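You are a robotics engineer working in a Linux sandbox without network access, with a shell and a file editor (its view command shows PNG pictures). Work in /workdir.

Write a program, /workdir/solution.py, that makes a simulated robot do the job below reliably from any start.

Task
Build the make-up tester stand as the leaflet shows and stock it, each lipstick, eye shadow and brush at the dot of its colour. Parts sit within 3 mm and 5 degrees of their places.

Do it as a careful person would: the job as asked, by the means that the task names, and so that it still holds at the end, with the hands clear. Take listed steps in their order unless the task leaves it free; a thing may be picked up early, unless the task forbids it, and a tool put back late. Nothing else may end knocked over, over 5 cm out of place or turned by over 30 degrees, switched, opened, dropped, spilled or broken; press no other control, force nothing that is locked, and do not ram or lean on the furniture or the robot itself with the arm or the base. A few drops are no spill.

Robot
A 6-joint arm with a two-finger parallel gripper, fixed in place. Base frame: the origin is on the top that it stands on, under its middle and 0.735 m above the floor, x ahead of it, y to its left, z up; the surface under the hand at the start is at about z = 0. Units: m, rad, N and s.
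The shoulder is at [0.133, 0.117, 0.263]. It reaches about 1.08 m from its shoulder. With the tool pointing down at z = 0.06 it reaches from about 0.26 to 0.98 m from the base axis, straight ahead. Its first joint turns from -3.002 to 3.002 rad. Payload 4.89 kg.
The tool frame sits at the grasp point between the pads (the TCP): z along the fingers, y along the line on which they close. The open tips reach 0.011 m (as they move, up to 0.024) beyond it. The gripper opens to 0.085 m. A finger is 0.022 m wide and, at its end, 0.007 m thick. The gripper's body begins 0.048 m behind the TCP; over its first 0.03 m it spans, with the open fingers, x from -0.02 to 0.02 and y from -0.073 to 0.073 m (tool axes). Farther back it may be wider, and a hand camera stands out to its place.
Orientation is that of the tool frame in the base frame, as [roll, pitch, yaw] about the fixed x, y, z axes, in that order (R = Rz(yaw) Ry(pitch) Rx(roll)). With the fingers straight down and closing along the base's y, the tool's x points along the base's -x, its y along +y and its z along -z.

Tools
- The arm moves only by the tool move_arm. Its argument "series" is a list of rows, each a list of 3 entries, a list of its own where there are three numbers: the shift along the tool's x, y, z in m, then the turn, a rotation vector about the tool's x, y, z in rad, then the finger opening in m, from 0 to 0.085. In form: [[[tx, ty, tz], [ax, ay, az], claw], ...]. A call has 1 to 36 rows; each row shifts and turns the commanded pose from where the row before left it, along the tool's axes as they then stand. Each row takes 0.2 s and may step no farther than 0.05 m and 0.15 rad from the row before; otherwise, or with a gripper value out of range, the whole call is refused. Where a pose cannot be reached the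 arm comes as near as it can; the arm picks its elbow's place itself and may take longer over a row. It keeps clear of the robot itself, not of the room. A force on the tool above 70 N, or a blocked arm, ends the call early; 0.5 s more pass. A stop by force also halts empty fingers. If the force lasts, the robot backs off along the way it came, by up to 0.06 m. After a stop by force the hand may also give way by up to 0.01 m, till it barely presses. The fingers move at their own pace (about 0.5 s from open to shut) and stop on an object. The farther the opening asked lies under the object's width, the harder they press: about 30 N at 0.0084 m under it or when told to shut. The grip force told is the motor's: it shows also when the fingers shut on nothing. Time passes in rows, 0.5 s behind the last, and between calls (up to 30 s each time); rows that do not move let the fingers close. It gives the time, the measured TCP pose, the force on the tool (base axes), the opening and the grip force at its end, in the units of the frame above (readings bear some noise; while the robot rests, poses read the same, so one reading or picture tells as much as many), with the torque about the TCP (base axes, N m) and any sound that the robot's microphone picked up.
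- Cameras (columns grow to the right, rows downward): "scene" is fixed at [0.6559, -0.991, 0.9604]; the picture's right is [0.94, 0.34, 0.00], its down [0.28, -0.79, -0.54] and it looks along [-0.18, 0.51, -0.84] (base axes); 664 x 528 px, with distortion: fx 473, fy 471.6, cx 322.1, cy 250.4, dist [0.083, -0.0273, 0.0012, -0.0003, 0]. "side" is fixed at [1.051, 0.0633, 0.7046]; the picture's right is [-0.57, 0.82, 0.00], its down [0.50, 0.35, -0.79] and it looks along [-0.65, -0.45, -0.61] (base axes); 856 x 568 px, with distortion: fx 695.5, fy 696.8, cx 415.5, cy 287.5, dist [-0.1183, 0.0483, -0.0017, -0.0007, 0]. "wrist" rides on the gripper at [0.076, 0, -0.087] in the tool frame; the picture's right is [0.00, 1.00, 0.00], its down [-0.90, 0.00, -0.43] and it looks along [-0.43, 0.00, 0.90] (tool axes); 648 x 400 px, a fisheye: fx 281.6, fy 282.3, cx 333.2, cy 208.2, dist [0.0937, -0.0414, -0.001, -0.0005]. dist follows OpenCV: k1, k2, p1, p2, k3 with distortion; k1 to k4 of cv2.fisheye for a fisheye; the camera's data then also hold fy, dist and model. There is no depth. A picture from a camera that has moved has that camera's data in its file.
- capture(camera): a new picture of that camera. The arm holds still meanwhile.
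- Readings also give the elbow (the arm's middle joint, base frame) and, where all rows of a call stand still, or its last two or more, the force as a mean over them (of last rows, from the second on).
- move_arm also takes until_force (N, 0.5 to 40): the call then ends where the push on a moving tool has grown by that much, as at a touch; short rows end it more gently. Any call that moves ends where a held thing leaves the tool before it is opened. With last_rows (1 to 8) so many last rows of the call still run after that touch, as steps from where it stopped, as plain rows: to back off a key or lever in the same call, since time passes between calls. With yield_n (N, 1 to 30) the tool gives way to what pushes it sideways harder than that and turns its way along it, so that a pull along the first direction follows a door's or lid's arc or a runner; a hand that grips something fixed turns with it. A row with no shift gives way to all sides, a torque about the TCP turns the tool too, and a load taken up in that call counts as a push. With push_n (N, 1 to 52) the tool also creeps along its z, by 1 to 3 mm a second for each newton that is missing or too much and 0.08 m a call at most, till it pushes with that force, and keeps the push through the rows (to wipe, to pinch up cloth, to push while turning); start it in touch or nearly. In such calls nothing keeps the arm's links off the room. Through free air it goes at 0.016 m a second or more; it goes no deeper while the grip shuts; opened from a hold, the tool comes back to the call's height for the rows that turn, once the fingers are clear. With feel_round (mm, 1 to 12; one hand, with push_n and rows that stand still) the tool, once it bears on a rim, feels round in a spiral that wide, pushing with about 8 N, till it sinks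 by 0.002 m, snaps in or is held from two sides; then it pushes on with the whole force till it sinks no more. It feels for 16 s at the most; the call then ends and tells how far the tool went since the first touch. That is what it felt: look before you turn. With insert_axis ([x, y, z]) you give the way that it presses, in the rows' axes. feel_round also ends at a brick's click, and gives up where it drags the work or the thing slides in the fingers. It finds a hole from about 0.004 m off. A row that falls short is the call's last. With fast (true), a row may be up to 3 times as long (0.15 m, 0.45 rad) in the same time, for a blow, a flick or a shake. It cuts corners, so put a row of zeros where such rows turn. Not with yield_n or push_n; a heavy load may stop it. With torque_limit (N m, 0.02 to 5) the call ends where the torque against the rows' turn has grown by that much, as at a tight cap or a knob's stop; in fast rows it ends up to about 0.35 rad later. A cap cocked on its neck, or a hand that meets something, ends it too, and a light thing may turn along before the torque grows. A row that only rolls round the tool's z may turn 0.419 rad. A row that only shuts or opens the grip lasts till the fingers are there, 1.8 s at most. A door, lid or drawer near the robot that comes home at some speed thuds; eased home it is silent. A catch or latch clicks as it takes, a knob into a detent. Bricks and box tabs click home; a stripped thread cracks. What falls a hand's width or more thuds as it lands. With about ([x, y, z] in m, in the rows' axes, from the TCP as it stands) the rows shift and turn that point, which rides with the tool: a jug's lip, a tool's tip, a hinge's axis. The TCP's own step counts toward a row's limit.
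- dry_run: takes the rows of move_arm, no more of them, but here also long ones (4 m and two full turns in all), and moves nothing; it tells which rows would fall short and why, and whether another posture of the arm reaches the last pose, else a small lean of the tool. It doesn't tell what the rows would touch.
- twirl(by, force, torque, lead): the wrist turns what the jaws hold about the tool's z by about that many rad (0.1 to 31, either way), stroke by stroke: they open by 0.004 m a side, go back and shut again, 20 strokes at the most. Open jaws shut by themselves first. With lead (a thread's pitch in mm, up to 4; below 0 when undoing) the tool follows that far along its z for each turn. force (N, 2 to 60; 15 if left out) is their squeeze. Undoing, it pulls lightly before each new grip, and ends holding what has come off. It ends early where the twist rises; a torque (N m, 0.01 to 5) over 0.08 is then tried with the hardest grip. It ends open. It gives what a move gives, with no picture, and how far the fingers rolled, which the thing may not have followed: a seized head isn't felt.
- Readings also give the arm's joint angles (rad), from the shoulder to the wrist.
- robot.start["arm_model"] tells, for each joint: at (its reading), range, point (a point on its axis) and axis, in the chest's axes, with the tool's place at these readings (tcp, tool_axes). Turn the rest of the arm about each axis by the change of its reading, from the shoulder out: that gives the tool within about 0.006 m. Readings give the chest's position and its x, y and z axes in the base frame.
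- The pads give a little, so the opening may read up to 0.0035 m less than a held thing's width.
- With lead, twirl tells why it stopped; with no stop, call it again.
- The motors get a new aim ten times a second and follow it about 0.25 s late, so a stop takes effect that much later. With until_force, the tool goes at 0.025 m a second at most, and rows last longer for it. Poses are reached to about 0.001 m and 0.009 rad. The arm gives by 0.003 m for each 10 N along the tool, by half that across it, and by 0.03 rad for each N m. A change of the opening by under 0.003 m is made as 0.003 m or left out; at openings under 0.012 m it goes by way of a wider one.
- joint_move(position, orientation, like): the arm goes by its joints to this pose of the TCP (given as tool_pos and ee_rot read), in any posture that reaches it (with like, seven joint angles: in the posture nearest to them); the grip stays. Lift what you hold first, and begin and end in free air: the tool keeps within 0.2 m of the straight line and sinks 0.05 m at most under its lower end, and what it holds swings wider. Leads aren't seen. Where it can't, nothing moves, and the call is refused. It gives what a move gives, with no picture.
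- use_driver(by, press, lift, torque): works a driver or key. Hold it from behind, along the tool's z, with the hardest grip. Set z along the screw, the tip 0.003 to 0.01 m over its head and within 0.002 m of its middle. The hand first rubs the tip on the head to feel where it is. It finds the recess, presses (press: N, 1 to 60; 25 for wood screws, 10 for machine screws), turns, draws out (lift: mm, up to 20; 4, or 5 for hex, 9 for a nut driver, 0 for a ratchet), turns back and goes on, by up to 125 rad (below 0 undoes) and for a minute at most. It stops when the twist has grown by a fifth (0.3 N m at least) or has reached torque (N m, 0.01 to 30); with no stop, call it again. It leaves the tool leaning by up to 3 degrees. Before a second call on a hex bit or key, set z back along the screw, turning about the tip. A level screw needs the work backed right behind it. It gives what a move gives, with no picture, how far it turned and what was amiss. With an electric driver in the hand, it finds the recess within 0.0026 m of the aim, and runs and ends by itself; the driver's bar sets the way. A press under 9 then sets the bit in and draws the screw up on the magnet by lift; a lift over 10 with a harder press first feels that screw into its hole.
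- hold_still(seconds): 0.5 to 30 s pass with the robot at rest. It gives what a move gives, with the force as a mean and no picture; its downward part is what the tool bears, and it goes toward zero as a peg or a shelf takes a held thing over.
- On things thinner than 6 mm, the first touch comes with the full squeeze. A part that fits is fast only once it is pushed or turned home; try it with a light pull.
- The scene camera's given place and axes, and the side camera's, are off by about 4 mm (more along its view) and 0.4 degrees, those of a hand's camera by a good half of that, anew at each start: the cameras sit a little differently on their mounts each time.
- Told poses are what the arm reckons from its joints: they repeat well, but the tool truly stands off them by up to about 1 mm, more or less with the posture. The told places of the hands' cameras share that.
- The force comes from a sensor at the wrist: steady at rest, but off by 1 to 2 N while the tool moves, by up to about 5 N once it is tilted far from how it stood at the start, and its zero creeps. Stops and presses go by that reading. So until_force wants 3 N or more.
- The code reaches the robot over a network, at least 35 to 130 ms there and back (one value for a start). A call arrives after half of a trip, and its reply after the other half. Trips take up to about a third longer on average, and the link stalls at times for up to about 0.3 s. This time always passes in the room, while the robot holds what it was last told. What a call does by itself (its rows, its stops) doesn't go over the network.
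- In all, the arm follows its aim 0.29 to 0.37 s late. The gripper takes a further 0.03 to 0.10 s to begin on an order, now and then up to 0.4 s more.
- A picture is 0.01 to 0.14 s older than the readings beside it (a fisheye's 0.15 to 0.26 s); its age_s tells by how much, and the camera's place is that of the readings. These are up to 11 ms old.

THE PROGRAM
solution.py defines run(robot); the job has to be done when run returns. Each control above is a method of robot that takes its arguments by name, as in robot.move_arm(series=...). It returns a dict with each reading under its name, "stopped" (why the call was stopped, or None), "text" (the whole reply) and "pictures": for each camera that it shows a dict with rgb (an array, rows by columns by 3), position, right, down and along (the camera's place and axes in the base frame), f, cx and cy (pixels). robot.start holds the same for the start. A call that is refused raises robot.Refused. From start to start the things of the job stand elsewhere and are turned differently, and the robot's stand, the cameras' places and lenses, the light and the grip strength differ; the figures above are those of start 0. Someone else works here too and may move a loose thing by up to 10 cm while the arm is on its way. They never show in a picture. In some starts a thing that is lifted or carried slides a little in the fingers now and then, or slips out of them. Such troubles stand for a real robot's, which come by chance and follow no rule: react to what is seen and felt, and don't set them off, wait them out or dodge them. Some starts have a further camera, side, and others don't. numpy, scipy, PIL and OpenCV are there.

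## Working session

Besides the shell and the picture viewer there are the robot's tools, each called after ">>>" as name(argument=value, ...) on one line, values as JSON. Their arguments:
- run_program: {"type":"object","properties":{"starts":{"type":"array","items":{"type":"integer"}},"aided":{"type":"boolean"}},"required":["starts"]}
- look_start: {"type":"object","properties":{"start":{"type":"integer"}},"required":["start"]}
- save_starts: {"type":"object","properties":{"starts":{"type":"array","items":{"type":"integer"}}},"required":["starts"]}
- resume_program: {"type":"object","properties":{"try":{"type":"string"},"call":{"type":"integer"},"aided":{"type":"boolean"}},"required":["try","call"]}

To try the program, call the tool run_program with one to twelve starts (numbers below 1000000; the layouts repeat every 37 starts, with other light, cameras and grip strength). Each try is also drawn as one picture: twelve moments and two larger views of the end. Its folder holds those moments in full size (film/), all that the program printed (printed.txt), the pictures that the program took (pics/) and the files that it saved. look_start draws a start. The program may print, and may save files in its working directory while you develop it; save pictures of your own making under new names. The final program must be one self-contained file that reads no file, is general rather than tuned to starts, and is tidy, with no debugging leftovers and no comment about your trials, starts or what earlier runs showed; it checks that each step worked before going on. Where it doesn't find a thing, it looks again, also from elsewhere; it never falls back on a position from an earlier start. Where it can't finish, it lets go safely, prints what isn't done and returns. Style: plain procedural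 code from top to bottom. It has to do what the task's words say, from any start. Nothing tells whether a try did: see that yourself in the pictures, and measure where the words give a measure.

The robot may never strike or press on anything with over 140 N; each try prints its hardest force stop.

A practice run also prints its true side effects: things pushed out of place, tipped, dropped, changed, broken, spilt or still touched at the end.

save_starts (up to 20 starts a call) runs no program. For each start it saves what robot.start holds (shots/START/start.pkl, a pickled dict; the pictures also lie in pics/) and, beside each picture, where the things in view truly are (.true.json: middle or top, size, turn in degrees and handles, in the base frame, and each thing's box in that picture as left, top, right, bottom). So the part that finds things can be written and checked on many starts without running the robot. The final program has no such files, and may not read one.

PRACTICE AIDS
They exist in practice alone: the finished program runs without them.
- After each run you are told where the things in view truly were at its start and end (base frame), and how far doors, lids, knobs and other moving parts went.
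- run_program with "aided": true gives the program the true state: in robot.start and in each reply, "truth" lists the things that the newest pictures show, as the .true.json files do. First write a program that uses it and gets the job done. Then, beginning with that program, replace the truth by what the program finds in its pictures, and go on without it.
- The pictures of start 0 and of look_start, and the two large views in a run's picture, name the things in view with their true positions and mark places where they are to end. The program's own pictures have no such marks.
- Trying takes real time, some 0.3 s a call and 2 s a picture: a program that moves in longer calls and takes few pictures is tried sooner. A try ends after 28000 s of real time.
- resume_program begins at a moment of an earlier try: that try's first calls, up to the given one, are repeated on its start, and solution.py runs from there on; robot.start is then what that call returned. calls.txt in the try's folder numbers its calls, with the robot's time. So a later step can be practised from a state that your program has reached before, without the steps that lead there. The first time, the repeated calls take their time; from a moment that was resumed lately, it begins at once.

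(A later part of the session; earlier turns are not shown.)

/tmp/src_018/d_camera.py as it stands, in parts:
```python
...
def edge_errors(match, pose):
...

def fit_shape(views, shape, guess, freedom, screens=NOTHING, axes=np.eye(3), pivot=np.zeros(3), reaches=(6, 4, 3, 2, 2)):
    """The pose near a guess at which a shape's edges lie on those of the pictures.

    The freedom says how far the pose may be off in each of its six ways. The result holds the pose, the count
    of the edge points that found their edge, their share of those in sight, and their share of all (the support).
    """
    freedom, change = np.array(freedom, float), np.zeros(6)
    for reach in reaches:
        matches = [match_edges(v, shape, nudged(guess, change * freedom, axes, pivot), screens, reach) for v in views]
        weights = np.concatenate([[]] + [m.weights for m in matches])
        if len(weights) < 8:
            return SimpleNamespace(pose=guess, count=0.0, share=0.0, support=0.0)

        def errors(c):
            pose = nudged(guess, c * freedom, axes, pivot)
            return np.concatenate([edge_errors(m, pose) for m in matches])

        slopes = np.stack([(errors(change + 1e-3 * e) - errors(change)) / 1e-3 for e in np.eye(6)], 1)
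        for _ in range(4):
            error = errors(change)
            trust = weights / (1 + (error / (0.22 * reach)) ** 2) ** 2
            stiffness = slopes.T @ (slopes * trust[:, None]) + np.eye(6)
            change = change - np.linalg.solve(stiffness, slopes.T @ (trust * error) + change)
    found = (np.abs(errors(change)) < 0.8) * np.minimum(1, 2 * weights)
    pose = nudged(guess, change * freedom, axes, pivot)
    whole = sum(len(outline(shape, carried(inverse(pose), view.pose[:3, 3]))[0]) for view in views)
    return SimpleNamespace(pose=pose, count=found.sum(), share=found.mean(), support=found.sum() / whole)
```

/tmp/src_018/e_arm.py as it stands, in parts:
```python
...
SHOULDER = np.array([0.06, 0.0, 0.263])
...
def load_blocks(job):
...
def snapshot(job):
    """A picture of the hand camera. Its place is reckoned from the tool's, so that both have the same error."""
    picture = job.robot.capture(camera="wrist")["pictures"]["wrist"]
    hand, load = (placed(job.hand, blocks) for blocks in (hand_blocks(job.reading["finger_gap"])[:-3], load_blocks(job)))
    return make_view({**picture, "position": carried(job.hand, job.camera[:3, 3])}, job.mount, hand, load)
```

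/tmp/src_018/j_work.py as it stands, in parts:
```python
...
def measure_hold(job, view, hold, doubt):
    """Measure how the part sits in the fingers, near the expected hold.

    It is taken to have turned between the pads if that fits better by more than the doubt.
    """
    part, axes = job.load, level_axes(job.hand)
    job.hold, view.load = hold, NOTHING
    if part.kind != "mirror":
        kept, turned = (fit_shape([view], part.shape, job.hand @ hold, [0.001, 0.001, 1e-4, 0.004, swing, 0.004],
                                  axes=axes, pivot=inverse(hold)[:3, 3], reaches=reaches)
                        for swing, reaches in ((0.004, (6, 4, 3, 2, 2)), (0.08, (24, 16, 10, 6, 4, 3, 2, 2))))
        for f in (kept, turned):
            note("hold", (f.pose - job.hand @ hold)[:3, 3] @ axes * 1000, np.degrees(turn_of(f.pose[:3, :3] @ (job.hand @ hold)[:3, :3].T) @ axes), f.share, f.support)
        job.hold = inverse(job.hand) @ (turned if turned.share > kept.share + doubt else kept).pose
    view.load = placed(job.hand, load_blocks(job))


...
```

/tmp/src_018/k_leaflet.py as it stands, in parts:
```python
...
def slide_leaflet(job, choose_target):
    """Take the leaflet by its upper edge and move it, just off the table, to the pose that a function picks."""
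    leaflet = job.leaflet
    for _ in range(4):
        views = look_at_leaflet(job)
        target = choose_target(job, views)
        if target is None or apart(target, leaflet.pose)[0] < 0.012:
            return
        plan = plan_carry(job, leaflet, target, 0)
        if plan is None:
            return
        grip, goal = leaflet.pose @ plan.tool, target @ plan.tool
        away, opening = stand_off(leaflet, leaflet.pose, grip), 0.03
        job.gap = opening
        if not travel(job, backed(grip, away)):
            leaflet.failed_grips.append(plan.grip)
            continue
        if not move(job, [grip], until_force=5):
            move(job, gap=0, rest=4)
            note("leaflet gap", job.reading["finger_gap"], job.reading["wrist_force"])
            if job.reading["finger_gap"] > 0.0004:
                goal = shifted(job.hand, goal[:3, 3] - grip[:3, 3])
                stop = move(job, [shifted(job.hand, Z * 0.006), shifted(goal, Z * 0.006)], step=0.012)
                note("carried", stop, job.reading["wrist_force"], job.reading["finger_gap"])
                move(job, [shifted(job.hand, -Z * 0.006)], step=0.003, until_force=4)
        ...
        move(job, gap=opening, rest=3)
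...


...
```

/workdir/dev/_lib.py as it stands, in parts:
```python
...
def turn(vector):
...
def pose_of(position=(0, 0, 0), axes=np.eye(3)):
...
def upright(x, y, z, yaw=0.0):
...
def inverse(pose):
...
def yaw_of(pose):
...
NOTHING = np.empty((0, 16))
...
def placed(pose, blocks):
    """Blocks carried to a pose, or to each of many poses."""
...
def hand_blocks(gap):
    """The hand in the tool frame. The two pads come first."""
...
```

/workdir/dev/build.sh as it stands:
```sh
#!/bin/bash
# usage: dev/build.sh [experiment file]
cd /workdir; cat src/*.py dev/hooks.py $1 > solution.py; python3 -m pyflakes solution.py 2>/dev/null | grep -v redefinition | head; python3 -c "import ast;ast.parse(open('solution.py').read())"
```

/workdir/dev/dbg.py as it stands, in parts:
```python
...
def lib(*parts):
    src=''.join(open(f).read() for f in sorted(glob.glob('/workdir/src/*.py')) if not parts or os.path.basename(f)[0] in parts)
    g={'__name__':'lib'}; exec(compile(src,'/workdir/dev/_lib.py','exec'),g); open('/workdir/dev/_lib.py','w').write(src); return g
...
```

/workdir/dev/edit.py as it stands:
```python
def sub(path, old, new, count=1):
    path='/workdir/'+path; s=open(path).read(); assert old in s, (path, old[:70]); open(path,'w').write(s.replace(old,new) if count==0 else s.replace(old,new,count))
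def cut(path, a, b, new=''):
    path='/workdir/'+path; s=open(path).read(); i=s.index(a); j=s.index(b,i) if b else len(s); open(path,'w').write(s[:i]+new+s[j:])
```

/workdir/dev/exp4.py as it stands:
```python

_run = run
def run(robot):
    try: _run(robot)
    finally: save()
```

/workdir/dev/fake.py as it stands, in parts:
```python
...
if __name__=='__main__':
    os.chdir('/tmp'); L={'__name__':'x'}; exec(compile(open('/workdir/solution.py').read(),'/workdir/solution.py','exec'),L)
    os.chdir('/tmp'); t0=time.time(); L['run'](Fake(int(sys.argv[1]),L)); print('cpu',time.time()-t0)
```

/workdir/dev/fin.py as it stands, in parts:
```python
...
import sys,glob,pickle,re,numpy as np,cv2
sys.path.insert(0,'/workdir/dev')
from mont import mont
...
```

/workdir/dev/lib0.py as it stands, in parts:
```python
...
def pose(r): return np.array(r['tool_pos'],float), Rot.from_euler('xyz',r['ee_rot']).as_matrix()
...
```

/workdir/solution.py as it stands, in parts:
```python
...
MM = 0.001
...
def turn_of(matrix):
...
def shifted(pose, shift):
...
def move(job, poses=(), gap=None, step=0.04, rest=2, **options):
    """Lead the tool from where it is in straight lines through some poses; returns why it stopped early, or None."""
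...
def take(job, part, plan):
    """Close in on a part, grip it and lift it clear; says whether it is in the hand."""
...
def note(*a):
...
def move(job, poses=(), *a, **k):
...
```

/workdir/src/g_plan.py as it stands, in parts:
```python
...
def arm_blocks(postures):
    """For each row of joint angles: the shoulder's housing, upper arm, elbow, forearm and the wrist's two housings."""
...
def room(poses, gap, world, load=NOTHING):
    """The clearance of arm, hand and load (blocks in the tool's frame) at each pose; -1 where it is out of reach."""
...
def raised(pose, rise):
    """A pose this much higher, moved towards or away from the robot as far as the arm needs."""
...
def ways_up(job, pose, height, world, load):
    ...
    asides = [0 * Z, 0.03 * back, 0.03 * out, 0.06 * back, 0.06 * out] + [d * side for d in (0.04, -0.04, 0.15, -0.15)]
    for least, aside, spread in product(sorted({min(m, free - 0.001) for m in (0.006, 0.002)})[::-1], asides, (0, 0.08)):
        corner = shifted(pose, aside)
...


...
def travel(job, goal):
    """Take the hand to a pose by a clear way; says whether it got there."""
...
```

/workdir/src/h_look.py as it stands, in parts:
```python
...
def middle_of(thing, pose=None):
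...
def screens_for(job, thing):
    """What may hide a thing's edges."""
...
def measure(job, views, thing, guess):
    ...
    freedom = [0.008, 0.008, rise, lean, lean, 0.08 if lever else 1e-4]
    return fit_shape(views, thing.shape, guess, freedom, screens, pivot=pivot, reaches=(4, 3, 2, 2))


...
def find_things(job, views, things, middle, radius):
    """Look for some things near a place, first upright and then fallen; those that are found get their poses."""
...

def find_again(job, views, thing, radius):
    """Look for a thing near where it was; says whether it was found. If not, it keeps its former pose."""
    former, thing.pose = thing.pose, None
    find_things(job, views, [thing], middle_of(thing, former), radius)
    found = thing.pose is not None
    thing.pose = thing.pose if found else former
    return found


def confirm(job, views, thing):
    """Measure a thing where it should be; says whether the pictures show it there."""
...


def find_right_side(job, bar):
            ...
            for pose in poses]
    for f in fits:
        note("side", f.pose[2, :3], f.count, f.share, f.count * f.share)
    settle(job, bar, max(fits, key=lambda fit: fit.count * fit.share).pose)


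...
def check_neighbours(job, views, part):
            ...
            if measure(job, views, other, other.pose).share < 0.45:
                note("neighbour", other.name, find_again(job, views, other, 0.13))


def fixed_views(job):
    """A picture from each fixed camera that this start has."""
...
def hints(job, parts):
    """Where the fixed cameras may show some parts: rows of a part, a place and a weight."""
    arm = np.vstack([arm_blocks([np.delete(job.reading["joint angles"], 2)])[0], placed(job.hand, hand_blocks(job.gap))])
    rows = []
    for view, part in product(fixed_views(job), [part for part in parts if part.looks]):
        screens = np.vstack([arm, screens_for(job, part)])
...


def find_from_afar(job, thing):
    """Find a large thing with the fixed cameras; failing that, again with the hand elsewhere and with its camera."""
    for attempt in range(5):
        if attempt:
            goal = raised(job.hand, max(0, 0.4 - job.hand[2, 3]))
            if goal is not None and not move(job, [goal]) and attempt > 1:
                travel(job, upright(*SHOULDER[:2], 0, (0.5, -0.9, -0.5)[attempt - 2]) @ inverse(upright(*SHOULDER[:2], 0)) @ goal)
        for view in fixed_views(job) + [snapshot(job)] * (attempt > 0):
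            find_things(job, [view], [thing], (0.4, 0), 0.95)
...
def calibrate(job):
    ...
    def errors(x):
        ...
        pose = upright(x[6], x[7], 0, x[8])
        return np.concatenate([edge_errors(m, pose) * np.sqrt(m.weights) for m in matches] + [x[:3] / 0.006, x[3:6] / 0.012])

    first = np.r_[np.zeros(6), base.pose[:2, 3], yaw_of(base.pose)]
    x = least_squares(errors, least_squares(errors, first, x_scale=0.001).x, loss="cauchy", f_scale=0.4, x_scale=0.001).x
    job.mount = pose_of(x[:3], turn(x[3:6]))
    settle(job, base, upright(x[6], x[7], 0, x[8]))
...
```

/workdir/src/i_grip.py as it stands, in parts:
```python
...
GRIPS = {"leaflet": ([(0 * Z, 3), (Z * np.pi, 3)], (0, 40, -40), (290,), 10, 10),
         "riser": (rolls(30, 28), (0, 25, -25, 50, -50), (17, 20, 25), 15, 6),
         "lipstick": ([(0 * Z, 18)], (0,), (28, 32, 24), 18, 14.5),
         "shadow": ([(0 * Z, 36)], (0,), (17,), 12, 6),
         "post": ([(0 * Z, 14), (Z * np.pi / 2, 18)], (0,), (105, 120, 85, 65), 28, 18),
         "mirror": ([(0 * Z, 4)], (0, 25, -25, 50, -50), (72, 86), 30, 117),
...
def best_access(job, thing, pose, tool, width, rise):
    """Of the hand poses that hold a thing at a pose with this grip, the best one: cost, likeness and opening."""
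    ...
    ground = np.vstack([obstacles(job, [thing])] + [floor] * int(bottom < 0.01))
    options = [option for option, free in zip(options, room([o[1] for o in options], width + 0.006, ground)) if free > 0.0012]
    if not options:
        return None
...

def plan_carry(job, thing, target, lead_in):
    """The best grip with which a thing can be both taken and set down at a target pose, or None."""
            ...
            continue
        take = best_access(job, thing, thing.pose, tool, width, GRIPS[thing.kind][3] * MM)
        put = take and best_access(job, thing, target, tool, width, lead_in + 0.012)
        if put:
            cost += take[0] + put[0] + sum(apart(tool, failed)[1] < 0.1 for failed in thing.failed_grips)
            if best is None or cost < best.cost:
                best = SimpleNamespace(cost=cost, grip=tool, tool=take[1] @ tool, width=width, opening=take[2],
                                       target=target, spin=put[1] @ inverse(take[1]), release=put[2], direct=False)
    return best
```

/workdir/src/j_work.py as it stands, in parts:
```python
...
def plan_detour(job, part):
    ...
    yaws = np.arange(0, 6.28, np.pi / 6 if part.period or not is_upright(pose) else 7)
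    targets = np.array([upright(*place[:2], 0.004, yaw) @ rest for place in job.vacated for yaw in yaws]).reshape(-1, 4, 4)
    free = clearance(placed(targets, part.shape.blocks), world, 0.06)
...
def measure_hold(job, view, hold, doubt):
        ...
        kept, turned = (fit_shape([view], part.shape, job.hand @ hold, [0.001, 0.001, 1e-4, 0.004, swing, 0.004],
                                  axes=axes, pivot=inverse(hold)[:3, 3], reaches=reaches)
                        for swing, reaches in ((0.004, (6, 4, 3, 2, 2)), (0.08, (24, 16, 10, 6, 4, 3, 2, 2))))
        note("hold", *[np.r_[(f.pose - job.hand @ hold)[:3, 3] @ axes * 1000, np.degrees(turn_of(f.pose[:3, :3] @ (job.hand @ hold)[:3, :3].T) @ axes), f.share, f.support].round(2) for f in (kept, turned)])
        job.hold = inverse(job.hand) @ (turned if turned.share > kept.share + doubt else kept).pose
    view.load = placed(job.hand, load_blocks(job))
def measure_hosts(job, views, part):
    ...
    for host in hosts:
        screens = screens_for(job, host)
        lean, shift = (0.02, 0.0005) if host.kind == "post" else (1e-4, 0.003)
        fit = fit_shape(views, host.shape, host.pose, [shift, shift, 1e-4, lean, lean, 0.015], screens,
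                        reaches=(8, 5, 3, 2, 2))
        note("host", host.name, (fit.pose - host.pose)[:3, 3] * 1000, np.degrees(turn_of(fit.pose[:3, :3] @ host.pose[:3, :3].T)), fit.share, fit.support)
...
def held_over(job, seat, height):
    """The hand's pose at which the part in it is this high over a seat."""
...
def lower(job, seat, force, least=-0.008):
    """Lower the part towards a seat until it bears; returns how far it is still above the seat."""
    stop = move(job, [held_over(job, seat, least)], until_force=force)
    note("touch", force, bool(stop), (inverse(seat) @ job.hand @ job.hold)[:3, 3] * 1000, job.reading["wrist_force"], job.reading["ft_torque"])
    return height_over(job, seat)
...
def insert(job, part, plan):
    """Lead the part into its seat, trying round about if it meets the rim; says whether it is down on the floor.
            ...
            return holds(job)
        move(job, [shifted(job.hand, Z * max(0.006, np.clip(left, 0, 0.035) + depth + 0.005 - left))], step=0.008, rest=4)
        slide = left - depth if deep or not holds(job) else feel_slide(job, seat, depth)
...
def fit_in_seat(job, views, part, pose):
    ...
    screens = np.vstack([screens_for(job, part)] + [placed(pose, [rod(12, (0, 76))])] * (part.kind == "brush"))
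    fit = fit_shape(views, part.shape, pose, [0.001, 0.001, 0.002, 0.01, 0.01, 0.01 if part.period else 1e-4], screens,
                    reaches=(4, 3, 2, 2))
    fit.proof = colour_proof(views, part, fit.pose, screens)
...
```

>>> run_program(starts=[61,64,71])

```text
start 61: the program ran to its end; ended at 955 s after 476 calls; force stops 0; side effects: none; picture: runs/019_start61/film.png
truly, at the start (base frame, m): tester stand base middle [0.537, -0.03, 0.012], turned 136.0 degrees; lipstick riser middle [0.345, -0.316, 0.018], turned 43.0 degrees; beige lipstick middle [0.698, 0.19, 0.04], turned 3.0 degrees; pink lipstick middle [0.606, 0.281, 0.036], turned 91.0 degrees; orange lipstick middle [0.756, 0.255, 0.04], turned 106.0 degrees; red lipstick middle [0.573, 0.206, 0.04], turned -130.0 degrees; purple lipstick middle [0.616, 0.151, 0.04], turned 48.0 degrees; brown lipstick middle [0.58, 0.391, 0.036], turned -119.0 degrees; blue eye shadow middle [0.817, 0.156, 0.013], turned 127.0 degrees; teal eye shadow middle [0.693, 0.092, 0.013], turned 139.0 degrees; green eye shadow middle [0.81, 0.237, 0.013], turned 45.0 degrees; yellow eye shadow middle [0.793, 0.104, 0.013], turned -46.0 degrees; grey eye shadow middle [0.753, 0.18, 0.013], turned 45.0 degrees; bronzer brush middle [0.301, -0.188, 0.071], turned 43.0 degrees; blush brush middle [0.338, -0.154, 0.067], turned 43.0 degrees; eye brush middle [0.264, -0.222, 0.062], turned 43.0 degrees
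truly, at the end (base frame, m): tester stand base middle [0.537, -0.03, 0.012], turned 136.0 degrees; lipstick riser middle [0.548, -0.051, 0.031], turned -44.0 degrees; beige lipstick middle [0.607, -0.108, 0.066], turned -101.0 degrees; pink lipstick middle [0.583, -0.085, 0.066], turned 177.0 degrees; orange lipstick middle [0.56, -0.062, 0.066], turned 59.0 degrees; red lipstick middle [0.536, -0.04, 0.066], turned -173.0 degrees; purple lipstick middle [0.512, -0.017, 0.066], turned 5.0 degrees; brown lipstick middle [0.488, 0.006, 0.066], turned -163.0 degrees; blue eye shadow middle [0.649, -0.061, 0.026], turned 9.0 degrees; teal eye shadow middle [0.613, -0.025, 0.026], turned 170.0 degrees; green eye shadow middle [0.576, 0.01, 0.026], turned -89.0 degrees; yellow eye shadow middle [0.539, 0.045, 0.026], turned 15.0 degrees; grey eye shadow middle [0.503, 0.081, 0.026], turned 92.0 degrees; bronzer brush middle [0.415, 0.002, 0.072], turned 164.0 degrees; blush brush middle [0.44, 0.028, 0.068], turned -137.0 degrees; eye brush middle [0.465, 0.054, 0.063], turned 120.0 degrees
The stand is built and stocked.

start 64: the program ran to its end; ended at 1000 s after 523 calls; force stops 0; side effects: none; picture: runs/019_start64/film.png
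truly, at the start (base frame, m): tester stand base middle [0.644, 0.034, 0.012], turned -34.0 degrees; lipstick riser middle [0.433, -0.219, 0.018], turned 55.0 degrees; beige lipstick middle [0.778, 0.297, 0.04], turned 45.0 degrees; pink lipstick middle [0.679, 0.357, 0.036], turned 19.0 degrees; orange lipstick middle [0.794, 0.338, 0.04], turned -178.0 degrees; red lipstick middle [0.689, 0.287, 0.04], turned 45.0 degrees; purple lipstick middle [0.702, 0.22, 0.04], turned -150.0 degrees; brown lipstick middle [0.794, 0.41, 0.04], turned -75.0 degrees; blue eye shadow middle [0.893, 0.239, 0.013], turned 45.0 degrees; teal eye shadow middle [0.767, 0.195, 0.013], turned 45.0 degrees; green eye shadow middle [0.874, 0.36, 0.013], turned 131.0 degrees; yellow eye shadow middle [0.836, 0.182, 0.013], turned 45.0 degrees; grey eye shadow middle [0.798, 0.252, 0.013], turned -73.0 degrees; bronzer brush middle [0.364, -0.104, 0.071], turned 55.0 degrees; blush brush middle [0.393, -0.063, 0.067], turned 55.0 degrees; eye brush middle [0.336, -0.145, 0.062], turned 55.0 degrees
truly, at the end (base frame, m): tester stand base middle [0.644, 0.034, 0.012], turned -34.0 degrees; lipstick riser middle [0.631, 0.053, 0.031], turned 146.0 degrees; beige lipstick middle [0.562, 0.098, 0.066], turned -49.0 degrees; pink lipstick middle [0.59, 0.08, 0.066], turned -61.0 degrees; orange lipstick middle [0.618, 0.062, 0.066], turned 117.0 degrees; red lipstick middle [0.645, 0.043, 0.066], turned 101.0 degrees; purple lipstick middle [0.673, 0.026, 0.066], turned 176.0 degrees; brown lipstick middle [0.7, 0.008, 0.066], turned -110.0 degrees; blue eye shadow middle [0.529, 0.044, 0.026], turned 57.0 degrees; teal eye shadow middle [0.571, 0.016, 0.026], turned -34.0 degrees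; green eye shadow middle [0.613, -0.013, 0.026], turned -173.0 degrees; yellow eye shadow middle [0.656, -0.041, 0.026], turned 146.0 degrees; grey eye shadow middle [0.699, -0.069, 0.026], turned -108.0 degrees; bronzer brush middle [0.771, 0.024, 0.072], turned 36.0 degrees; blush brush middle [0.75, -0.006, 0.068], turned -83.0 degrees; eye brush middle [0.73, -0.035, 0.063], turned 21.0 degrees
The stand is built and stocked.

start 71: the program ran to its end; ended at 974 s after 450 calls; force stops 0; side effects: none; picture: runs/019_start71/film.png
truly, at the start (base frame, m): tester stand base middle [0.496, 0.001, 0.012], turned 38.0 degrees; lipstick riser middle [0.324, -0.34, 0.018], turned 43.0 degrees; beige lipstick middle [0.714, 0.219, 0.04], turned -53.0 degrees; pink lipstick middle [0.668, 0.295, 0.04], turned -18.0 degrees; orange lipstick middle [0.751, 0.279, 0.04], turned 45.0 degrees; red lipstick middle [0.578, 0.206, 0.04], turned 108.0 degrees; purple lipstick middle [0.65, 0.229, 0.04], turned 9.0 degrees; brown lipstick middle [0.724, 0.332, 0.04], turned -117.0 degrees; blue eye shadow middle [0.829, 0.177, 0.013], turned -22.0 degrees; teal eye shadow middle [0.67, 0.109, 0.013], turned -69.0 degrees; green eye shadow middle [0.841, 0.259, 0.013], turned 161.0 degrees; yellow eye shadow middle [0.76, 0.114, 0.013], turned 45.0 degrees; grey eye shadow middle [0.747, 0.183, 0.013], turned 45.0 degrees; bronzer brush middle [0.279, -0.212, 0.071], turned 43.0 degrees; blush brush middle [0.315, -0.178, 0.067], turned 43.0 degrees; eye brush middle [0.243, -0.247, 0.062], turned 43.0 degrees
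truly, at the end (base frame, m): tester stand base middle [0.496, 0.001, 0.012], turned 38.0 degrees; lipstick riser middle [0.474, -0.007, 0.031], turned 38.0 degrees; beige lipstick middle [0.409, -0.058, 0.066], turned -134.0 degrees; pink lipstick middle [0.435, -0.037, 0.066], turned 5.0 degrees; orange lipstick middle [0.461, -0.017, 0.066], turned 8.0 degrees; red lipstick middle [0.487, 0.004, 0.066], turned 145.0 degrees; purple lipstick middle [0.513, 0.023, 0.066], turned 47.0 degrees; brown lipstick middle [0.539, 0.044, 0.066], turned -79.0 degrees; blue eye shadow middle [0.451, -0.106, 0.026], turned 61.0 degrees; teal eye shadow middle [0.49, -0.075, 0.026], turned -120.0 degrees; green eye shadow middle [0.531, -0.044, 0.026], turned -71.0 degrees; yellow eye shadow middle [0.571, -0.012, 0.026], turned -37.0 degrees; grey eye shadow middle [0.611, 0.02, 0.026], turned 83.0 degrees; bronzer brush middle [0.544, 0.118, 0.072], turned 156.0 degrees; blush brush middle [0.567, 0.089, 0.068], turned 97.0 degrees; eye brush middle [0.588, 0.061, 0.063], turned 82.0 degrees
The stand is built and stocked.
```

```bash
cd /workdir; cat /tmp/ps2.txt; pgrep -f ps.py | wc -l; for r in runs/019*; do echo $r; grep -E "DROP|STOPPED|SHORT|slide|detour|no plan|no way|unseen|leans|neighbour|visit|plan mirror" $r/notes.txt | cut -c1-170; done; python3 dev/fin.py 019
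```

```text
1 20s pink lipstick:3.3
5 20s left post:NOWAY-take
13 41s bronzer brush:2.6
16 55s blush brush:2.4 bronzer brush:2.4
26 34s blush brush:2.4
31 21s bronzer brush:2.0
0
runs/019_start61
  61.4 visit [0.6667, 0.2433, 0.0]
  81.1 visit [0.2915, -0.2649, 0.0]
 102.9 visit [0.7969, 0.1093, 0.0]
 216.7 STOPPED stopped in row 5: the held thing left the tool; the commanded pose is now the measured one
 216.7 DROP pink lipstick [0.6176, 0.225, 0.126]
 218.0 visit [0.6171, 0.2309, 0.0]
 300.8 slide 3.3287
 686.0 plan mirror 2.4089 15.1304 [-6.5723, -0.8583, 110.5131] 0.018 at [224.9243, -180.2448, 2.75] [-0.0178, 0.0133]
runs/019_start64
  86.1 visit [0.3794, -0.1827, 0.0]
 109.7 visit [0.7966, 0.2684, 0.0]
 320.1 slide 2.0289
 331.4 slide 1.9378
 702.4 plan mirror 1.1568 30.0 [-7.6967, 0.0, 99.3311] 0.018 at [288.1888, -110.7665, 3.013] [-0.0206, -0.0008]
runs/019_start71
  59.5 visit [0.6626, 0.2335, 0.0]
  81.4 visit [0.2659, -0.2712, 0.0]
 679.2 plan mirror 1.8175 7.762 [-27.0092, -0.534, 101.2523] 0.018 at [202.7004, -205.5067, 2.1668] [-0.0131, 0.0199]
 813.2 slide 0.7776
019_start61 19 []
019_start64 19 [('beige lipstick', 0.7, 0.2, 0.45), ('red lipstick', 1.5, 0.3, 0.53), ('header', 0.5, 0.4, 0.45)]
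019_start71 19 []
```

View /workdir/v/a.png

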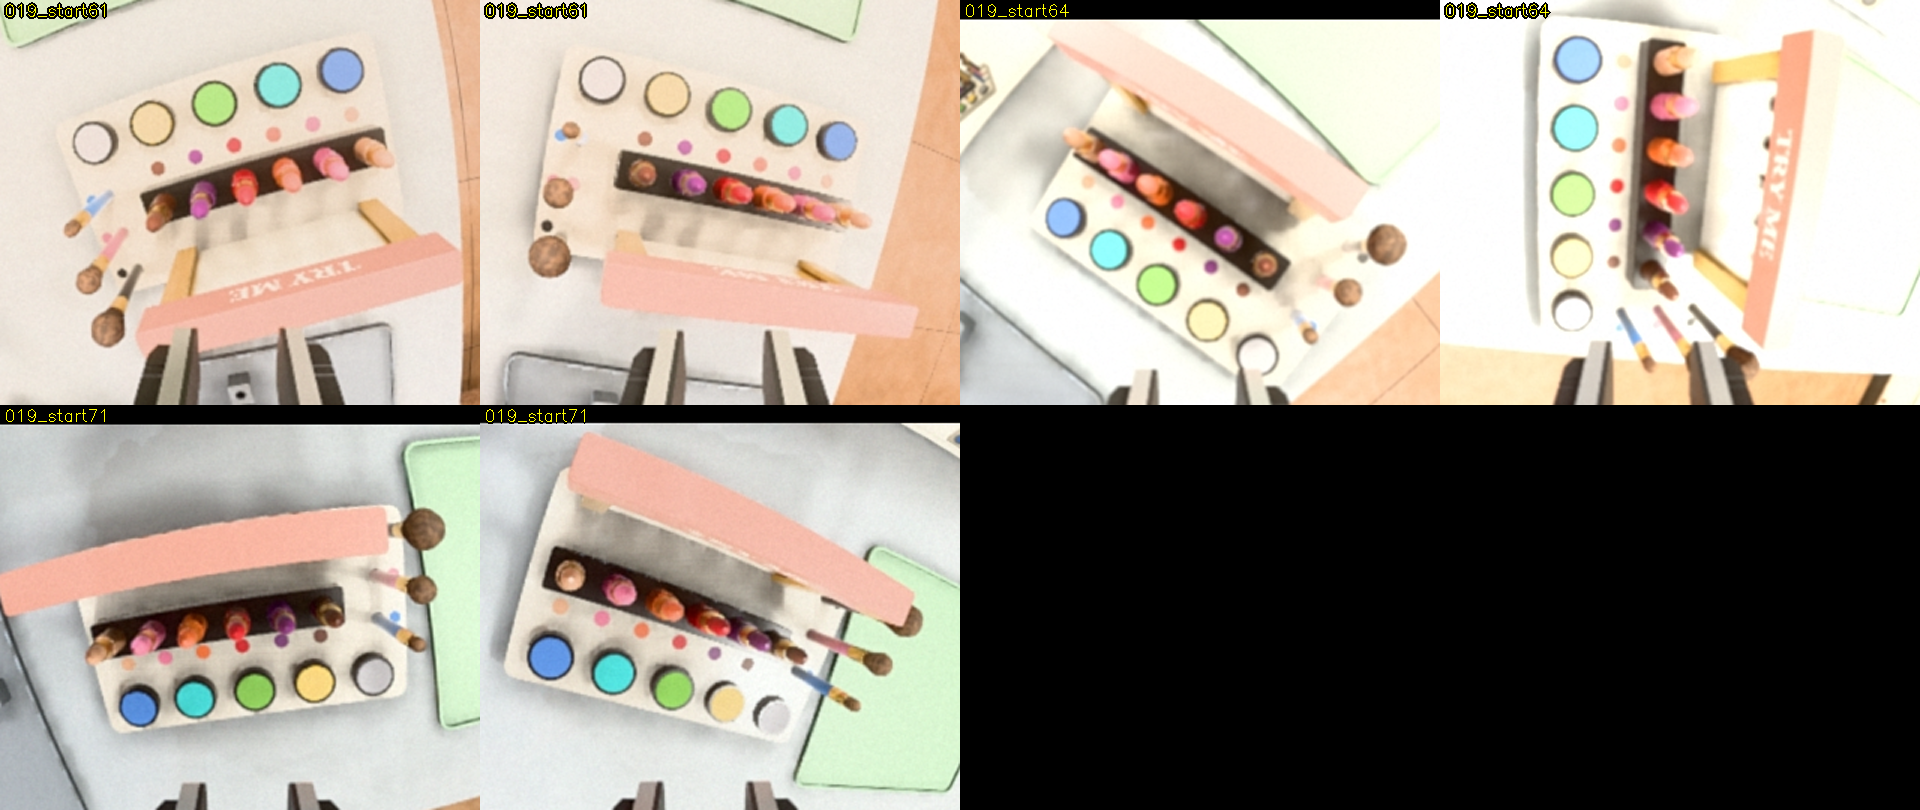

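```bash
cd /workdir; awk '$1>285 && $1<345' runs/019_start64/notes.txt | cut -c1-210; echo; awk '$1>275 && $1<315' runs/019_start61/notes.txt | cut -c1-210; echo; awk '$1>795 && $1<825' runs/019_start71/notes.txt | cut -c1-210; grep -c slide runs/01[78]*/notes.txt | tr '\n' ' '
```

```text
 288.8 confirm red lipstick [-0.5416, 0.3751, -0.0] 0.4627 0.731 0.731
 292.7 confirm red lipstick [-0.2524, -0.5622, -0.0001] 0.3113 0.7241 0.7241
 292.7 confirm red lipstick [0.0379, 0.2966, 0.0875] 0.3166 0.6966 0.6966
 292.7 plan red lipstick 0.0493 0.0 [0.0, 0.0, 43.3934] 0.032 at [688.8909, 287.5998, 5.131] [0.0011, 0.0002]
 301.0 grip None [-0.5083, -0.2404, 0.3247] 0.018 14.0 [-0.1, -0.2, 0.1]
 302.9 lifted 0.018 -1.2
 308.1 hold [0.1564, 0.5198, -0.0068] [-0.0126, 0.0029, -0.0003] 0.5868 0.4863
 308.1 hold [0.1648, 0.5221, -0.0069] [-0.0149, 0.0971, -0.0008] 0.595 0.4932
 308.1 host base [0.121, -0.3337, -0.0068] [-0.0, -0.0, -0.6717] 0.467 0.2821
 308.1 host riser [0.3401, 0.5624, -0.0027] [-0.0, -0.0, 0.5341] 0.7283 0.2597
 312.9 touch 4 True [-0.1811, -0.2021, 14.3302] [-1.2, 0.8, 0.3] [0.06, 0.05, -0.02]
 318.2 touch 4 True [-0.2935, 0.2659, 16.0289] [0.0, 0.1, 0.7] [0.0, -0.02, 0.01]
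 320.1 slide 2.0289
 320.1 hold [0.7744, 0.4637, 0.0057] [0.0257, 0.01, -0.0002] 0.6239 0.4658
 320.1 hold [0.6042, 0.4576, 0.0055] [0.0188, 0.1867, 0.0001] 0.6239 0.4658
 320.1 host base [-0.0426, -0.0395, 0.0024] [0.0, -0.0, 0.4307] 0.7496 0.4119
 320.1 host riser [-0.1638, -0.2744, -0.0117] [-0.0, -0.0, -0.3796] 0.9701 0.2519
 324.3 touch 4 True [0.1357, -0.1132, 13.4378] [-0.4, -0.3, -0.5] [0.06, -0.03, -0.03]
 329.5 touch 4 True [0.0391, 0.2507, 15.9378] [-0.2, -0.3, 1.0] [0.04, -0.06, 0.01]
 331.4 slide 1.9378
 331.4 hold [0.9485, 0.2919, 0.0064] [-0.0161, 0.0043, -0.0001] 0.5607 0.411
 331.4 hold [0.2763, 0.2931, 0.016] [-0.0042, 0.817, 0.0012] 0.6262 0.4589
 331.4 host base [0.028, -0.1459, 0.0039] [0.0, -0.0, -0.1316] 0.8503 0.4584
 331.4 host riser [-0.1868, -0.1419, -0.0128] [-0.0, -0.0, 0.0446] 0.9805 0.2622
 336.2 touch 4 True [0.1523, -0.0765, 0.7377] [-0.2, -0.5, 0.8] [0.07, -0.02, 0.02]
 343.9 host base [-0.269, -0.0231, -0.0118] [0.0, 0.0, 0.0273] 0.6715 0.4922
 343.9 host riser [0.1291, -0.0726, -0.021] [-0.0, -0.0, -0.06] 0.7384 0.3546
 343.9 sits? red lipstick [-0.2399, 0.4391, -0.007] 0.1776 0.6589 0.5139 0.4163
 343.9 ===== purple lipstick

 282.7 grip None [0.205, 0.8086, -1.0602] 0.018 18.1 [-0.3, 0.4, 3.2]
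 284.6 lifted 0.018 -0.4
 289.4 hold [-1.3554, -0.23, -0.0141] [0.02, -0.0578, -0.0003] 0.6538 0.4658
 289.4 hold [-1.0783, -0.1951, -0.0096] [0.0434, -0.5944, -0.0008] 0.7115 0.5103
 289.4 host base [0.1905, -0.2534, 0.0104] [-0.0, -0.0, 0.0663] 0.995 0.6141
 289.4 host riser [-0.1051, -0.072, -0.0087] [-0.0, -0.0, -0.0463] 0.9341 0.6047
 293.9 touch 4 True [-0.1669, 0.5102, 15.732] [-0.5, 0.4, 0.3] [0.01, 0.05, 0.03]
 298.9 touch 4 True [0.0677, -0.3825, 17.3287] [0.3, -0.1, 1.1] [0.01, 0.0, 0.03]
 300.8 slide 3.3287
 300.8 hold [-0.0154, 0.0127, -0.0016] [0.0729, -0.008, 0.0002] 0.5689 0.4247
 300.8 hold [0.4891, -0.0721, 0.0183] [0.0143, 0.9332, -0.0054] 0.7399 0.5473
 300.8 host base [0.0693, -0.0071, 0.0147] [-0.0, -0.0, -0.022] 0.9744 0.5557
 300.8 host riser [-0.0423, -0.047, 0.001] [0.0, 0.0, 0.0316] 0.8571 0.4884
 305.3 touch 4 True [0.5409, 0.6624, -1.2459] [0.1, 0.0, 1.2] [0.02, -0.02, 0.03]
 312.6 host base [-0.5031, 0.1265, -0.0054] [-0.0, -0.0, -0.0313] 0.9785 0.5555
 312.6 host riser [0.2252, -0.0391, -0.0174] [-0.0, -0.0, -0.0369] 0.8711 0.4633
 312.6 sits? orange lipstick [-0.0029, 0.652, 0.6068] 0.1305 0.6794 0.6992 0.5751
 312.6 ===== red lipstick

 800.5 hold [-0.4799, 0.1956, 0.02] [-0.057, 0.015, 0.0022] 0.7191 0.3556
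 800.5 hold [-1.3447, 0.381, -0.09] [0.0284, 0.7502, 0.0017] 0.6966 0.3444
 800.5 host base [0.1598, -0.4305, 0.0172] [0.0, -0.0, 0.0527] 1.0 0.3672
 805.5 touch 4 True [0.0957, -0.3991, 17.0215] [-2.4, 0.2, -0.6] [-0.07, -0.28, 0.17]
 811.2 touch 4 True [-0.8257, 0.2928, 18.2776] [-2.1, 0.0, 1.3] [-0.07, -0.23, 0.17]
 813.2 slide 0.7776
 813.2 hold [0.8494, -0.2248, 0.045] [-0.0441, -0.0675, -0.0013] 0.6389 0.2982
 813.2 hold [1.241, -0.2041, 0.159] [-0.035, -0.8951, -0.0005] 0.619 0.2889
 813.2 host base [0.1528, 0.1853, 0.0098] [0.0, 0.0, -0.0362] 1.0 0.375
 818.4 touch 4 True [0.1112, -0.0827, 0.1566] [-1.9, -0.1, 1.5] [-0.03, -0.23, 0.12]
runs/017_start53/notes.txt:0 runs/017_start55/notes.txt:0 runs/017_start56/notes.txt:1 runs/017_start57/notes.txt:2 runs/017_start58/notes.txt:0 runs/017_start59/notes.txt:1 runs/018_start60/notes.txt:0 runs/018_start61/notes.txt:0 runs/018_start62/notes.txt:2 runs/018_start63/notes.txt:1 runs/018_start64/notes.txt:0 runs/018_start65/notes.txt:0 runs/018_start66/notes.txt:0 runs/018_start67/notes.txt:6 runs/018_start68/notes.txt:0 runs/018_start69/notes.txt:0 runs/018_start70/notes.txt:0 runs/018_start71/notes.txt:0 
```

```bash
cd /workdir; python3 - <<'E'
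import sys; sys.path.insert(0,'/workdir/dev')
from edit import *
sub('src/h_look.py','''                note("neighbour", other.name, find_again(job, views, other, 0.13))''','''                find_again(job, views, other, 0.13)
                note("neighbour", other.name, other.pose[:3, 3])''')
cut('src/h_look.py','def find_again','def confirm','''def find_again(job, views, thing, radius):
    """Look for a thing near where it was; if it is not found, it keeps its former pose."""
    former, thing.pose = thing.pose, None
    find_things(job, views, [thing], middle_of(thing, former), radius)
    thing.pose = former if thing.pose is None else thing.pose


''')
sub('src/h_look.py','''    for f in fits:
        note("side", f.pose[2, :3], f.count, f.share, f.count * f.share)
''','''    note("side", *[np.r_[f.pose[2, :3], f.count, f.share] for f in fits])
''')
sub('src/j_work.py','''        for f in (kept, turned):
            note("hold", (f.pose - job.hand @ hold)[:3, 3] @ axes * 1000, np.degrees(turn_of(f.pose[:3, :3] @ (job.hand @ hold)[:3, :3].T) @ axes), f.share, f.support)
''','''        note("hold", *[np.r_[(f.pose - job.hand @ hold)[:3, 3] @ axes * 1000, np.degrees(turn_of(f.pose[:3, :3] @ (job.hand @ hold)[:3, :3].T) @ axes), f.share, f.support].round(2) for f in (kept, turned)])
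''')
sub('src/j_work.py','''    stop = move(job, [held_over(job, seat, least)], until_force=force)
    note("touch", force, bool(stop),''','''    move(job, [held_over(job, seat, least)], until_force=force)
    note("touch", force, bool(job.reading["stopped"]),''')
sub('src/k_leaflet.py','''                stop = move(job, [shifted(job.hand, Z * 0.006)''','''                move(job, [shifted(job.hand, Z * 0.006)''')
sub('src/k_leaflet.py','''note("carried", stop,''','''note("carried", job.reading["stopped"],''')
E
grep -n "find_again" src/*.py
cat > dev/final.py <<'E'
import glob,re,ast,sys
src=''.join(open(f).read() for f in sorted(glob.glob('/workdir/src/*.py')))
src=''.join(l for l in src.splitlines(True) if not re.match(r'\s*note\(',l))
src=re.sub(r'\n{4,}','\n\n\n',src).rstrip()+'\n'
src=re.sub(r'([^\n])\n\n(# -{20})',r'\1\n\n\n\2',src)
ast.parse(src); assert not re.search(r'\bnote\(',src)
out=sys.argv[1] if len(sys.argv)>1 else '/workdir/solution.py'
open(out,'w').write(src)
for i,l in enumerate(src.splitlines(),1):
    if len(l)>120: print('long',i,len(l),l.strip()[:70])
names=[n.name for n in ast.parse(src).body if isinstance(n,ast.FunctionDef)]+[t.id for n in ast.parse(src).body if isinstance(n,ast.Assign) for x in n.targets for t in ast.walk(x) if isinstance(t,ast.Name)]
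print('unused',[n for n in names if len(re.findall(r'\b'+n+r'\b',src))<2],len(src.splitlines()),'lines')
E
python3 dev/final.py /tmp/final.py; python3 -m pyflakes /tmp/final.py; python3 -m pycodestyle --max-line-length=120 /tmp/final.py 2>&1 | head
```

```text
src/h_look.py:130:def find_again(job, views, thing, radius):
src/h_look.py:182:                find_again(job, views, other, 0.13)
long 617 121 def fit_shape(views, shape, guess, freedom, screens=NOTHING, axes=np.e
long 747 121 hand, load = (placed(job.hand, blocks) for blocks in (hand_blocks(job.
long 994 121 for least, aside, spread in product(sorted({min(m, free - 0.001) for m
long 1264 121 arm = np.vstack([arm_blocks([np.delete(job.reading["joint angles"], 2)
long 1282 130 travel(job, upright(*SHOULDER[:2], 0, (0.5, -0.9, -0.5)[attempt - 2]) 
long 1319 125 return np.concatenate([edge_errors(m, pose) * np.sqrt(m.weights) for m
long 1322 121 x = least_squares(errors, least_squares(errors, first, x_scale=0.001).
long 1426 126 options = [option for option, free in zip(options, room([o[1] for o in
long 1509 123 targets = np.array([upright(*place[:2], 0.004, yaw) @ rest for place i
long 1714 122 move(job, [shifted(job.hand, Z * max(0.006, np.clip(left, 0, 0.035) + 
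unused ['run'] 1991 lines
python3.13: No module named pycodestyle
python3.13: No module named pyflakes
```

```bash
cd /workdir; python3 - <<'E'
import sys; sys.path.insert(0,'/workdir/dev')
from edit import *
sub('src/d_camera.py','''def fit_shape(views, shape, guess, freedom, screens=NOTHING, axes=np.eye(3), pivot=np.zeros(3), reaches=(6, 4, 3, 2, 2)):''',
 '''def fit_shape(views, shape, guess, freedom, reaches, screens=NOTHING, axes=np.eye(3), pivot=np.zeros(3)):''')
sub('src/d_camera.py','''    The freedom says how far the pose may be off in each of its six ways. The result holds the pose, the count
    of the edge points that found their edge, their share of those in sight, and their share of all (the support).''',
'''    The freedom says how far the pose may be off in each of its six ways; the reaches, how many pixels away an edge
    is looked for in each round. The result holds the pose, the count of the edge points that found their edge,
    their share of those in sight, and their share of all (the support).''')
sub('src/h_look.py','freedom, screens, pivot=pivot, reaches=(4, 3, 2, 2))','freedom, (4, 3, 2, 2), screens, pivot=pivot)')
sub('src/j_work.py','''                                  axes=axes, pivot=inverse(hold)[:3, 3], reaches=reaches)''','''                                  reaches, axes=axes, pivot=inverse(hold)[:3, 3])''')
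sub('src/j_work.py','''        screens = screens_for(job, host)
        lean, shift = (0.02, 0.0005) if host.kind == "post" else (1e-4, 0.003)
        fit = fit_shape(views, host.shape, host.pose, [shift, shift, 1e-4, lean, lean, 0.015], screens,
                        reaches=(8, 5, 3, 2, 2))''','''        lean, shift = (0.02, 0.0005) if host.kind == "post" else (1e-4, 0.003)
        freedom = [shift, shift, 1e-4, lean, lean, 0.015]
        fit = fit_shape(views, host.shape, host.pose, freedom, (8, 5, 3, 2, 2), screens_for(job, host))''')
sub('src/j_work.py','''    fit = fit_shape(views, part.shape, pose, [0.001, 0.001, 0.002, 0.01, 0.01, 0.01 if part.period else 1e-4], screens,
                    reaches=(4, 3, 2, 2))''','''    freedom = [0.001, 0.001, 0.002, 0.01, 0.01, 0.01 if part.period else 1e-4]
    fit = fit_shape(views, part.shape, pose, freedom, (4, 3, 2, 2), screens)''')
sub('src/e_arm.py','''    hand, load = (placed(job.hand, blocks) for blocks in (hand_blocks(job.reading["finger_gap"])[:-3], load_blocks(job)))''',
'''    hand, load = placed(job.hand, hand_blocks(job.reading["finger_gap"])[:-3]), placed(job.hand, load_blocks(job))''')
sub('src/g_plan.py','''    for least, aside, spread in product(sorted({min(m, free - 0.001) for m in (0.006, 0.002)})[::-1], asides, (0, 0.08)):''',
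'''    margins = sorted({min(margin, free - 0.001) for margin in (0.006, 0.002)}, reverse=True)
    for least, aside, spread in product(margins, asides, (0, 0.08)):''')
sub('src/h_look.py','''    arm = np.vstack([arm_blocks([np.delete(job.reading["joint angles"], 2)])[0], placed(job.hand, hand_blocks(job.gap))])
    rows = []
''','''    joints, rows = np.delete(job.reading["joint angles"], 2), []
    arm = np.vstack([arm_blocks([joints])[0], placed(job.hand, hand_blocks(job.gap))])
''')
sub('src/h_look.py','''    for attempt in range(5):
        if attempt:
            goal = raised(job.hand, max(0, 0.4 - job.hand[2, 3]))
            if goal is not None and not move(job, [goal]) and attempt > 1:
                travel(job, upright(*SHOULDER[:2], 0, (0.5, -0.9, -0.5)[attempt - 2]) @ inverse(upright(*SHOULDER[:2], 0)) @ goal)
        for view in fixed_views(job) + [snapshot(job)] * (attempt > 0):''','''    for swing in (None, 0, 0.5, -0.9, -0.5):
        high = None if swing is None else raised(job.hand, max(0, 0.4 - job.hand[2, 3]))
        if high is not None and not move(job, [high]) and swing:
            travel(job, pose_of(SHOULDER, turn(Z * swing)) @ shifted(high, -SHOULDER))
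        for view in fixed_views(job) + ([] if swing is None else [snapshot(job)]):''')
sub('src/h_look.py','''        return np.concatenate([edge_errors(m, pose) * np.sqrt(m.weights) for m in matches] + [x[:3] / 0.006, x[3:6] / 0.012])

    first = np.r_[np.zeros(6), base.pose[:2, 3], yaw_of(base.pose)]
    x = least_squares(errors, least_squares(errors, first, x_scale=0.001).x, loss="cauchy", f_scale=0.4, x_scale=0.001).x
''','''        misses = [edge_errors(match, pose) * np.sqrt(match.weights) for match in matches]
        return np.concatenate(misses + [x[:3] / 0.006, x[3:6] / 0.012])

    rough = least_squares(errors, np.r_[np.zeros(6), base.pose[:2, 3], yaw_of(base.pose)], x_scale=0.001).x
    x = least_squares(errors, rough, loss="cauchy", f_scale=0.4, x_scale=0.001).x
''')
sub('src/i_grip.py','''    options = [option for option, free in zip(options, room([o[1] for o in options], width + 0.006, ground)) if free > 0.0012]
''','''    free = room([hand for _, hand in options], width + 0.006, ground)
    options = [option for option, gap in zip(options, free) if gap > 0.0012]
''')
sub('src/j_work.py','''    targets = np.array([upright(*place[:2], 0.004, yaw) @ rest for place in job.vacated for yaw in yaws]).reshape(-1, 4, 4)''',
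'''    targets = np.reshape([upright(*place[:2], 0.004, yaw) @ rest for place in job.vacated for yaw in yaws], (-1, 4, 4))''')
sub('src/j_work.py','''        move(job, [shifted(job.hand, Z * max(0.006, np.clip(left, 0, 0.035) + depth + 0.005 - left))], step=0.008, rest=4)''',
'''        rise = max(0.006, np.clip(left, 0, 0.035) + depth + 0.005 - left)
        move(job, [shifted(job.hand, Z * rise)], step=0.008, rest=4)''')
E
grep -n "fit_shape(" src/*.py | cut -c1-150
cat >> dev/final.py <<'E'
import builtins
T=ast.parse(src); top=set(names)|set(dir(builtins))|{a.asname or a.name for n in T.body if isinstance(n,(ast.Import,ast.ImportFrom)) for a in n.names}
for f in [n for n in T.body if isinstance(n,ast.FunctionDef)]:
    st={n.id for n in ast.walk(f) if isinstance(n,ast.Name) and isinstance(n.ctx,ast.Store)}|{n.arg for n in ast.walk(f) if isinstance(n,ast.arg)}|{n.name for n in ast.walk(f) if isinstance(n,(ast.FunctionDef,ast.ExceptHandler)) and n is not f}
    ld={n.id for n in ast.walk(f) if isinstance(n,ast.Name) and isinstance(n.ctx,ast.Load)}
    if st-ld-{'_'}: print(f.name,'unused local',st-ld-{'_'})
    if ld-st-top: print(f.name,'UNDEFINED',ld-st-top)
    sh=st&set(n.name for n in T.body if isinstance(n,ast.FunctionDef))
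    if sh: print(f.name,'shadows',sh)
E
python3 dev/final.py /tmp/final.py
```

```text
src/d_camera.py:176:def fit_shape(views, shape, guess, freedom, reaches, screens=NOTHING, axes=np.eye(3), pivot=np.zeros(3)):
src/h_look.py:39:    return fit_shape(views, thing.shape, guess, freedom, (4, 3, 2, 2), screens, pivot=pivot)
src/j_work.py:149:        kept, turned = (fit_shape([view], part.shape, job.hand @ hold, [0.001, 0.001, 1e-4, 0.004, swing, 0.004],
src/j_work.py:163:        fit = fit_shape(views, host.shape, host.pose, freedom, (8, 5, 3, 2, 2), screens_for(job, host))
src/j_work.py:302:    fit = fit_shape(views, part.shape, pose, freedom, (4, 3, 2, 2), screens)
unused ['run'] 1994 lines
plan_carry shadows {'lead_in', 'take'}
```

```bash
cd /workdir; python3 - <<'E'
import sys; sys.path.insert(0,'/workdir/dev')
from edit import *
sub('src/i_grip.py','def plan_carry(job, thing, target, lead_in):','def plan_carry(job, thing, target, depth):')
sub('src/i_grip.py','''        take = best_access(job, thing, thing.pose, tool, width, GRIPS[thing.kind][3] * MM)
        put = take and best_access(job, thing, target, tool, width, lead_in + 0.012)
        if put:
            cost += take[0] + put[0]''','''        pick = best_access(job, thing, thing.pose, tool, width, GRIPS[thing.kind][3] * MM)
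        put = pick and best_access(job, thing, target, tool, width, depth + 0.012)
        if put:
            cost += pick[0] + put[0]''')
sub('src/i_grip.py','tool=take[1] @ tool, width=width, opening=take[2],','tool=pick[1] @ tool, width=width, opening=pick[2],')
sub('src/i_grip.py','inverse(take[1])','inverse(pick[1])')
E
python3 dev/final.py /tmp/final.py; sed -i 's/; python3 -m pyflakes solution.py 2>\/dev\/null | grep -v redefinition | head//' dev/build.sh; dev/build.sh dev/exp4.py
cat > dev/ev.sh <<'E'
#!/bin/bash
cd /workdir; for r in runs/$1*; do echo "$r $(grep -E "DROP|STOPPED|SHORT|slide|detour|no plan|no way|unseen|leans|neighbour|visit" $r/notes.txt | awk '{if($2=="visit"){v++}else if($2=="STOPPED"&&/held thing/){}else{printf "| %s %s %s %s ",$1,$2,$3,($2=="STOPPED"?$(NF-17) $(NF-16):"")}}END{print "visits",v}' | cut -c1-420)"; done
E
chmod +x dev/ev.sh; dev/ev.sh 019
```

```text
unused ['run'] 1994 lines
runs/019_start61 | 216.7 DROP pink  | 300.8 slide 3.3287  visits 4
runs/019_start64 | 320.1 slide 2.0289  | 331.4 slide 1.9378  visits 2
runs/019_start71 | 813.2 slide 0.7776  visits 2
```

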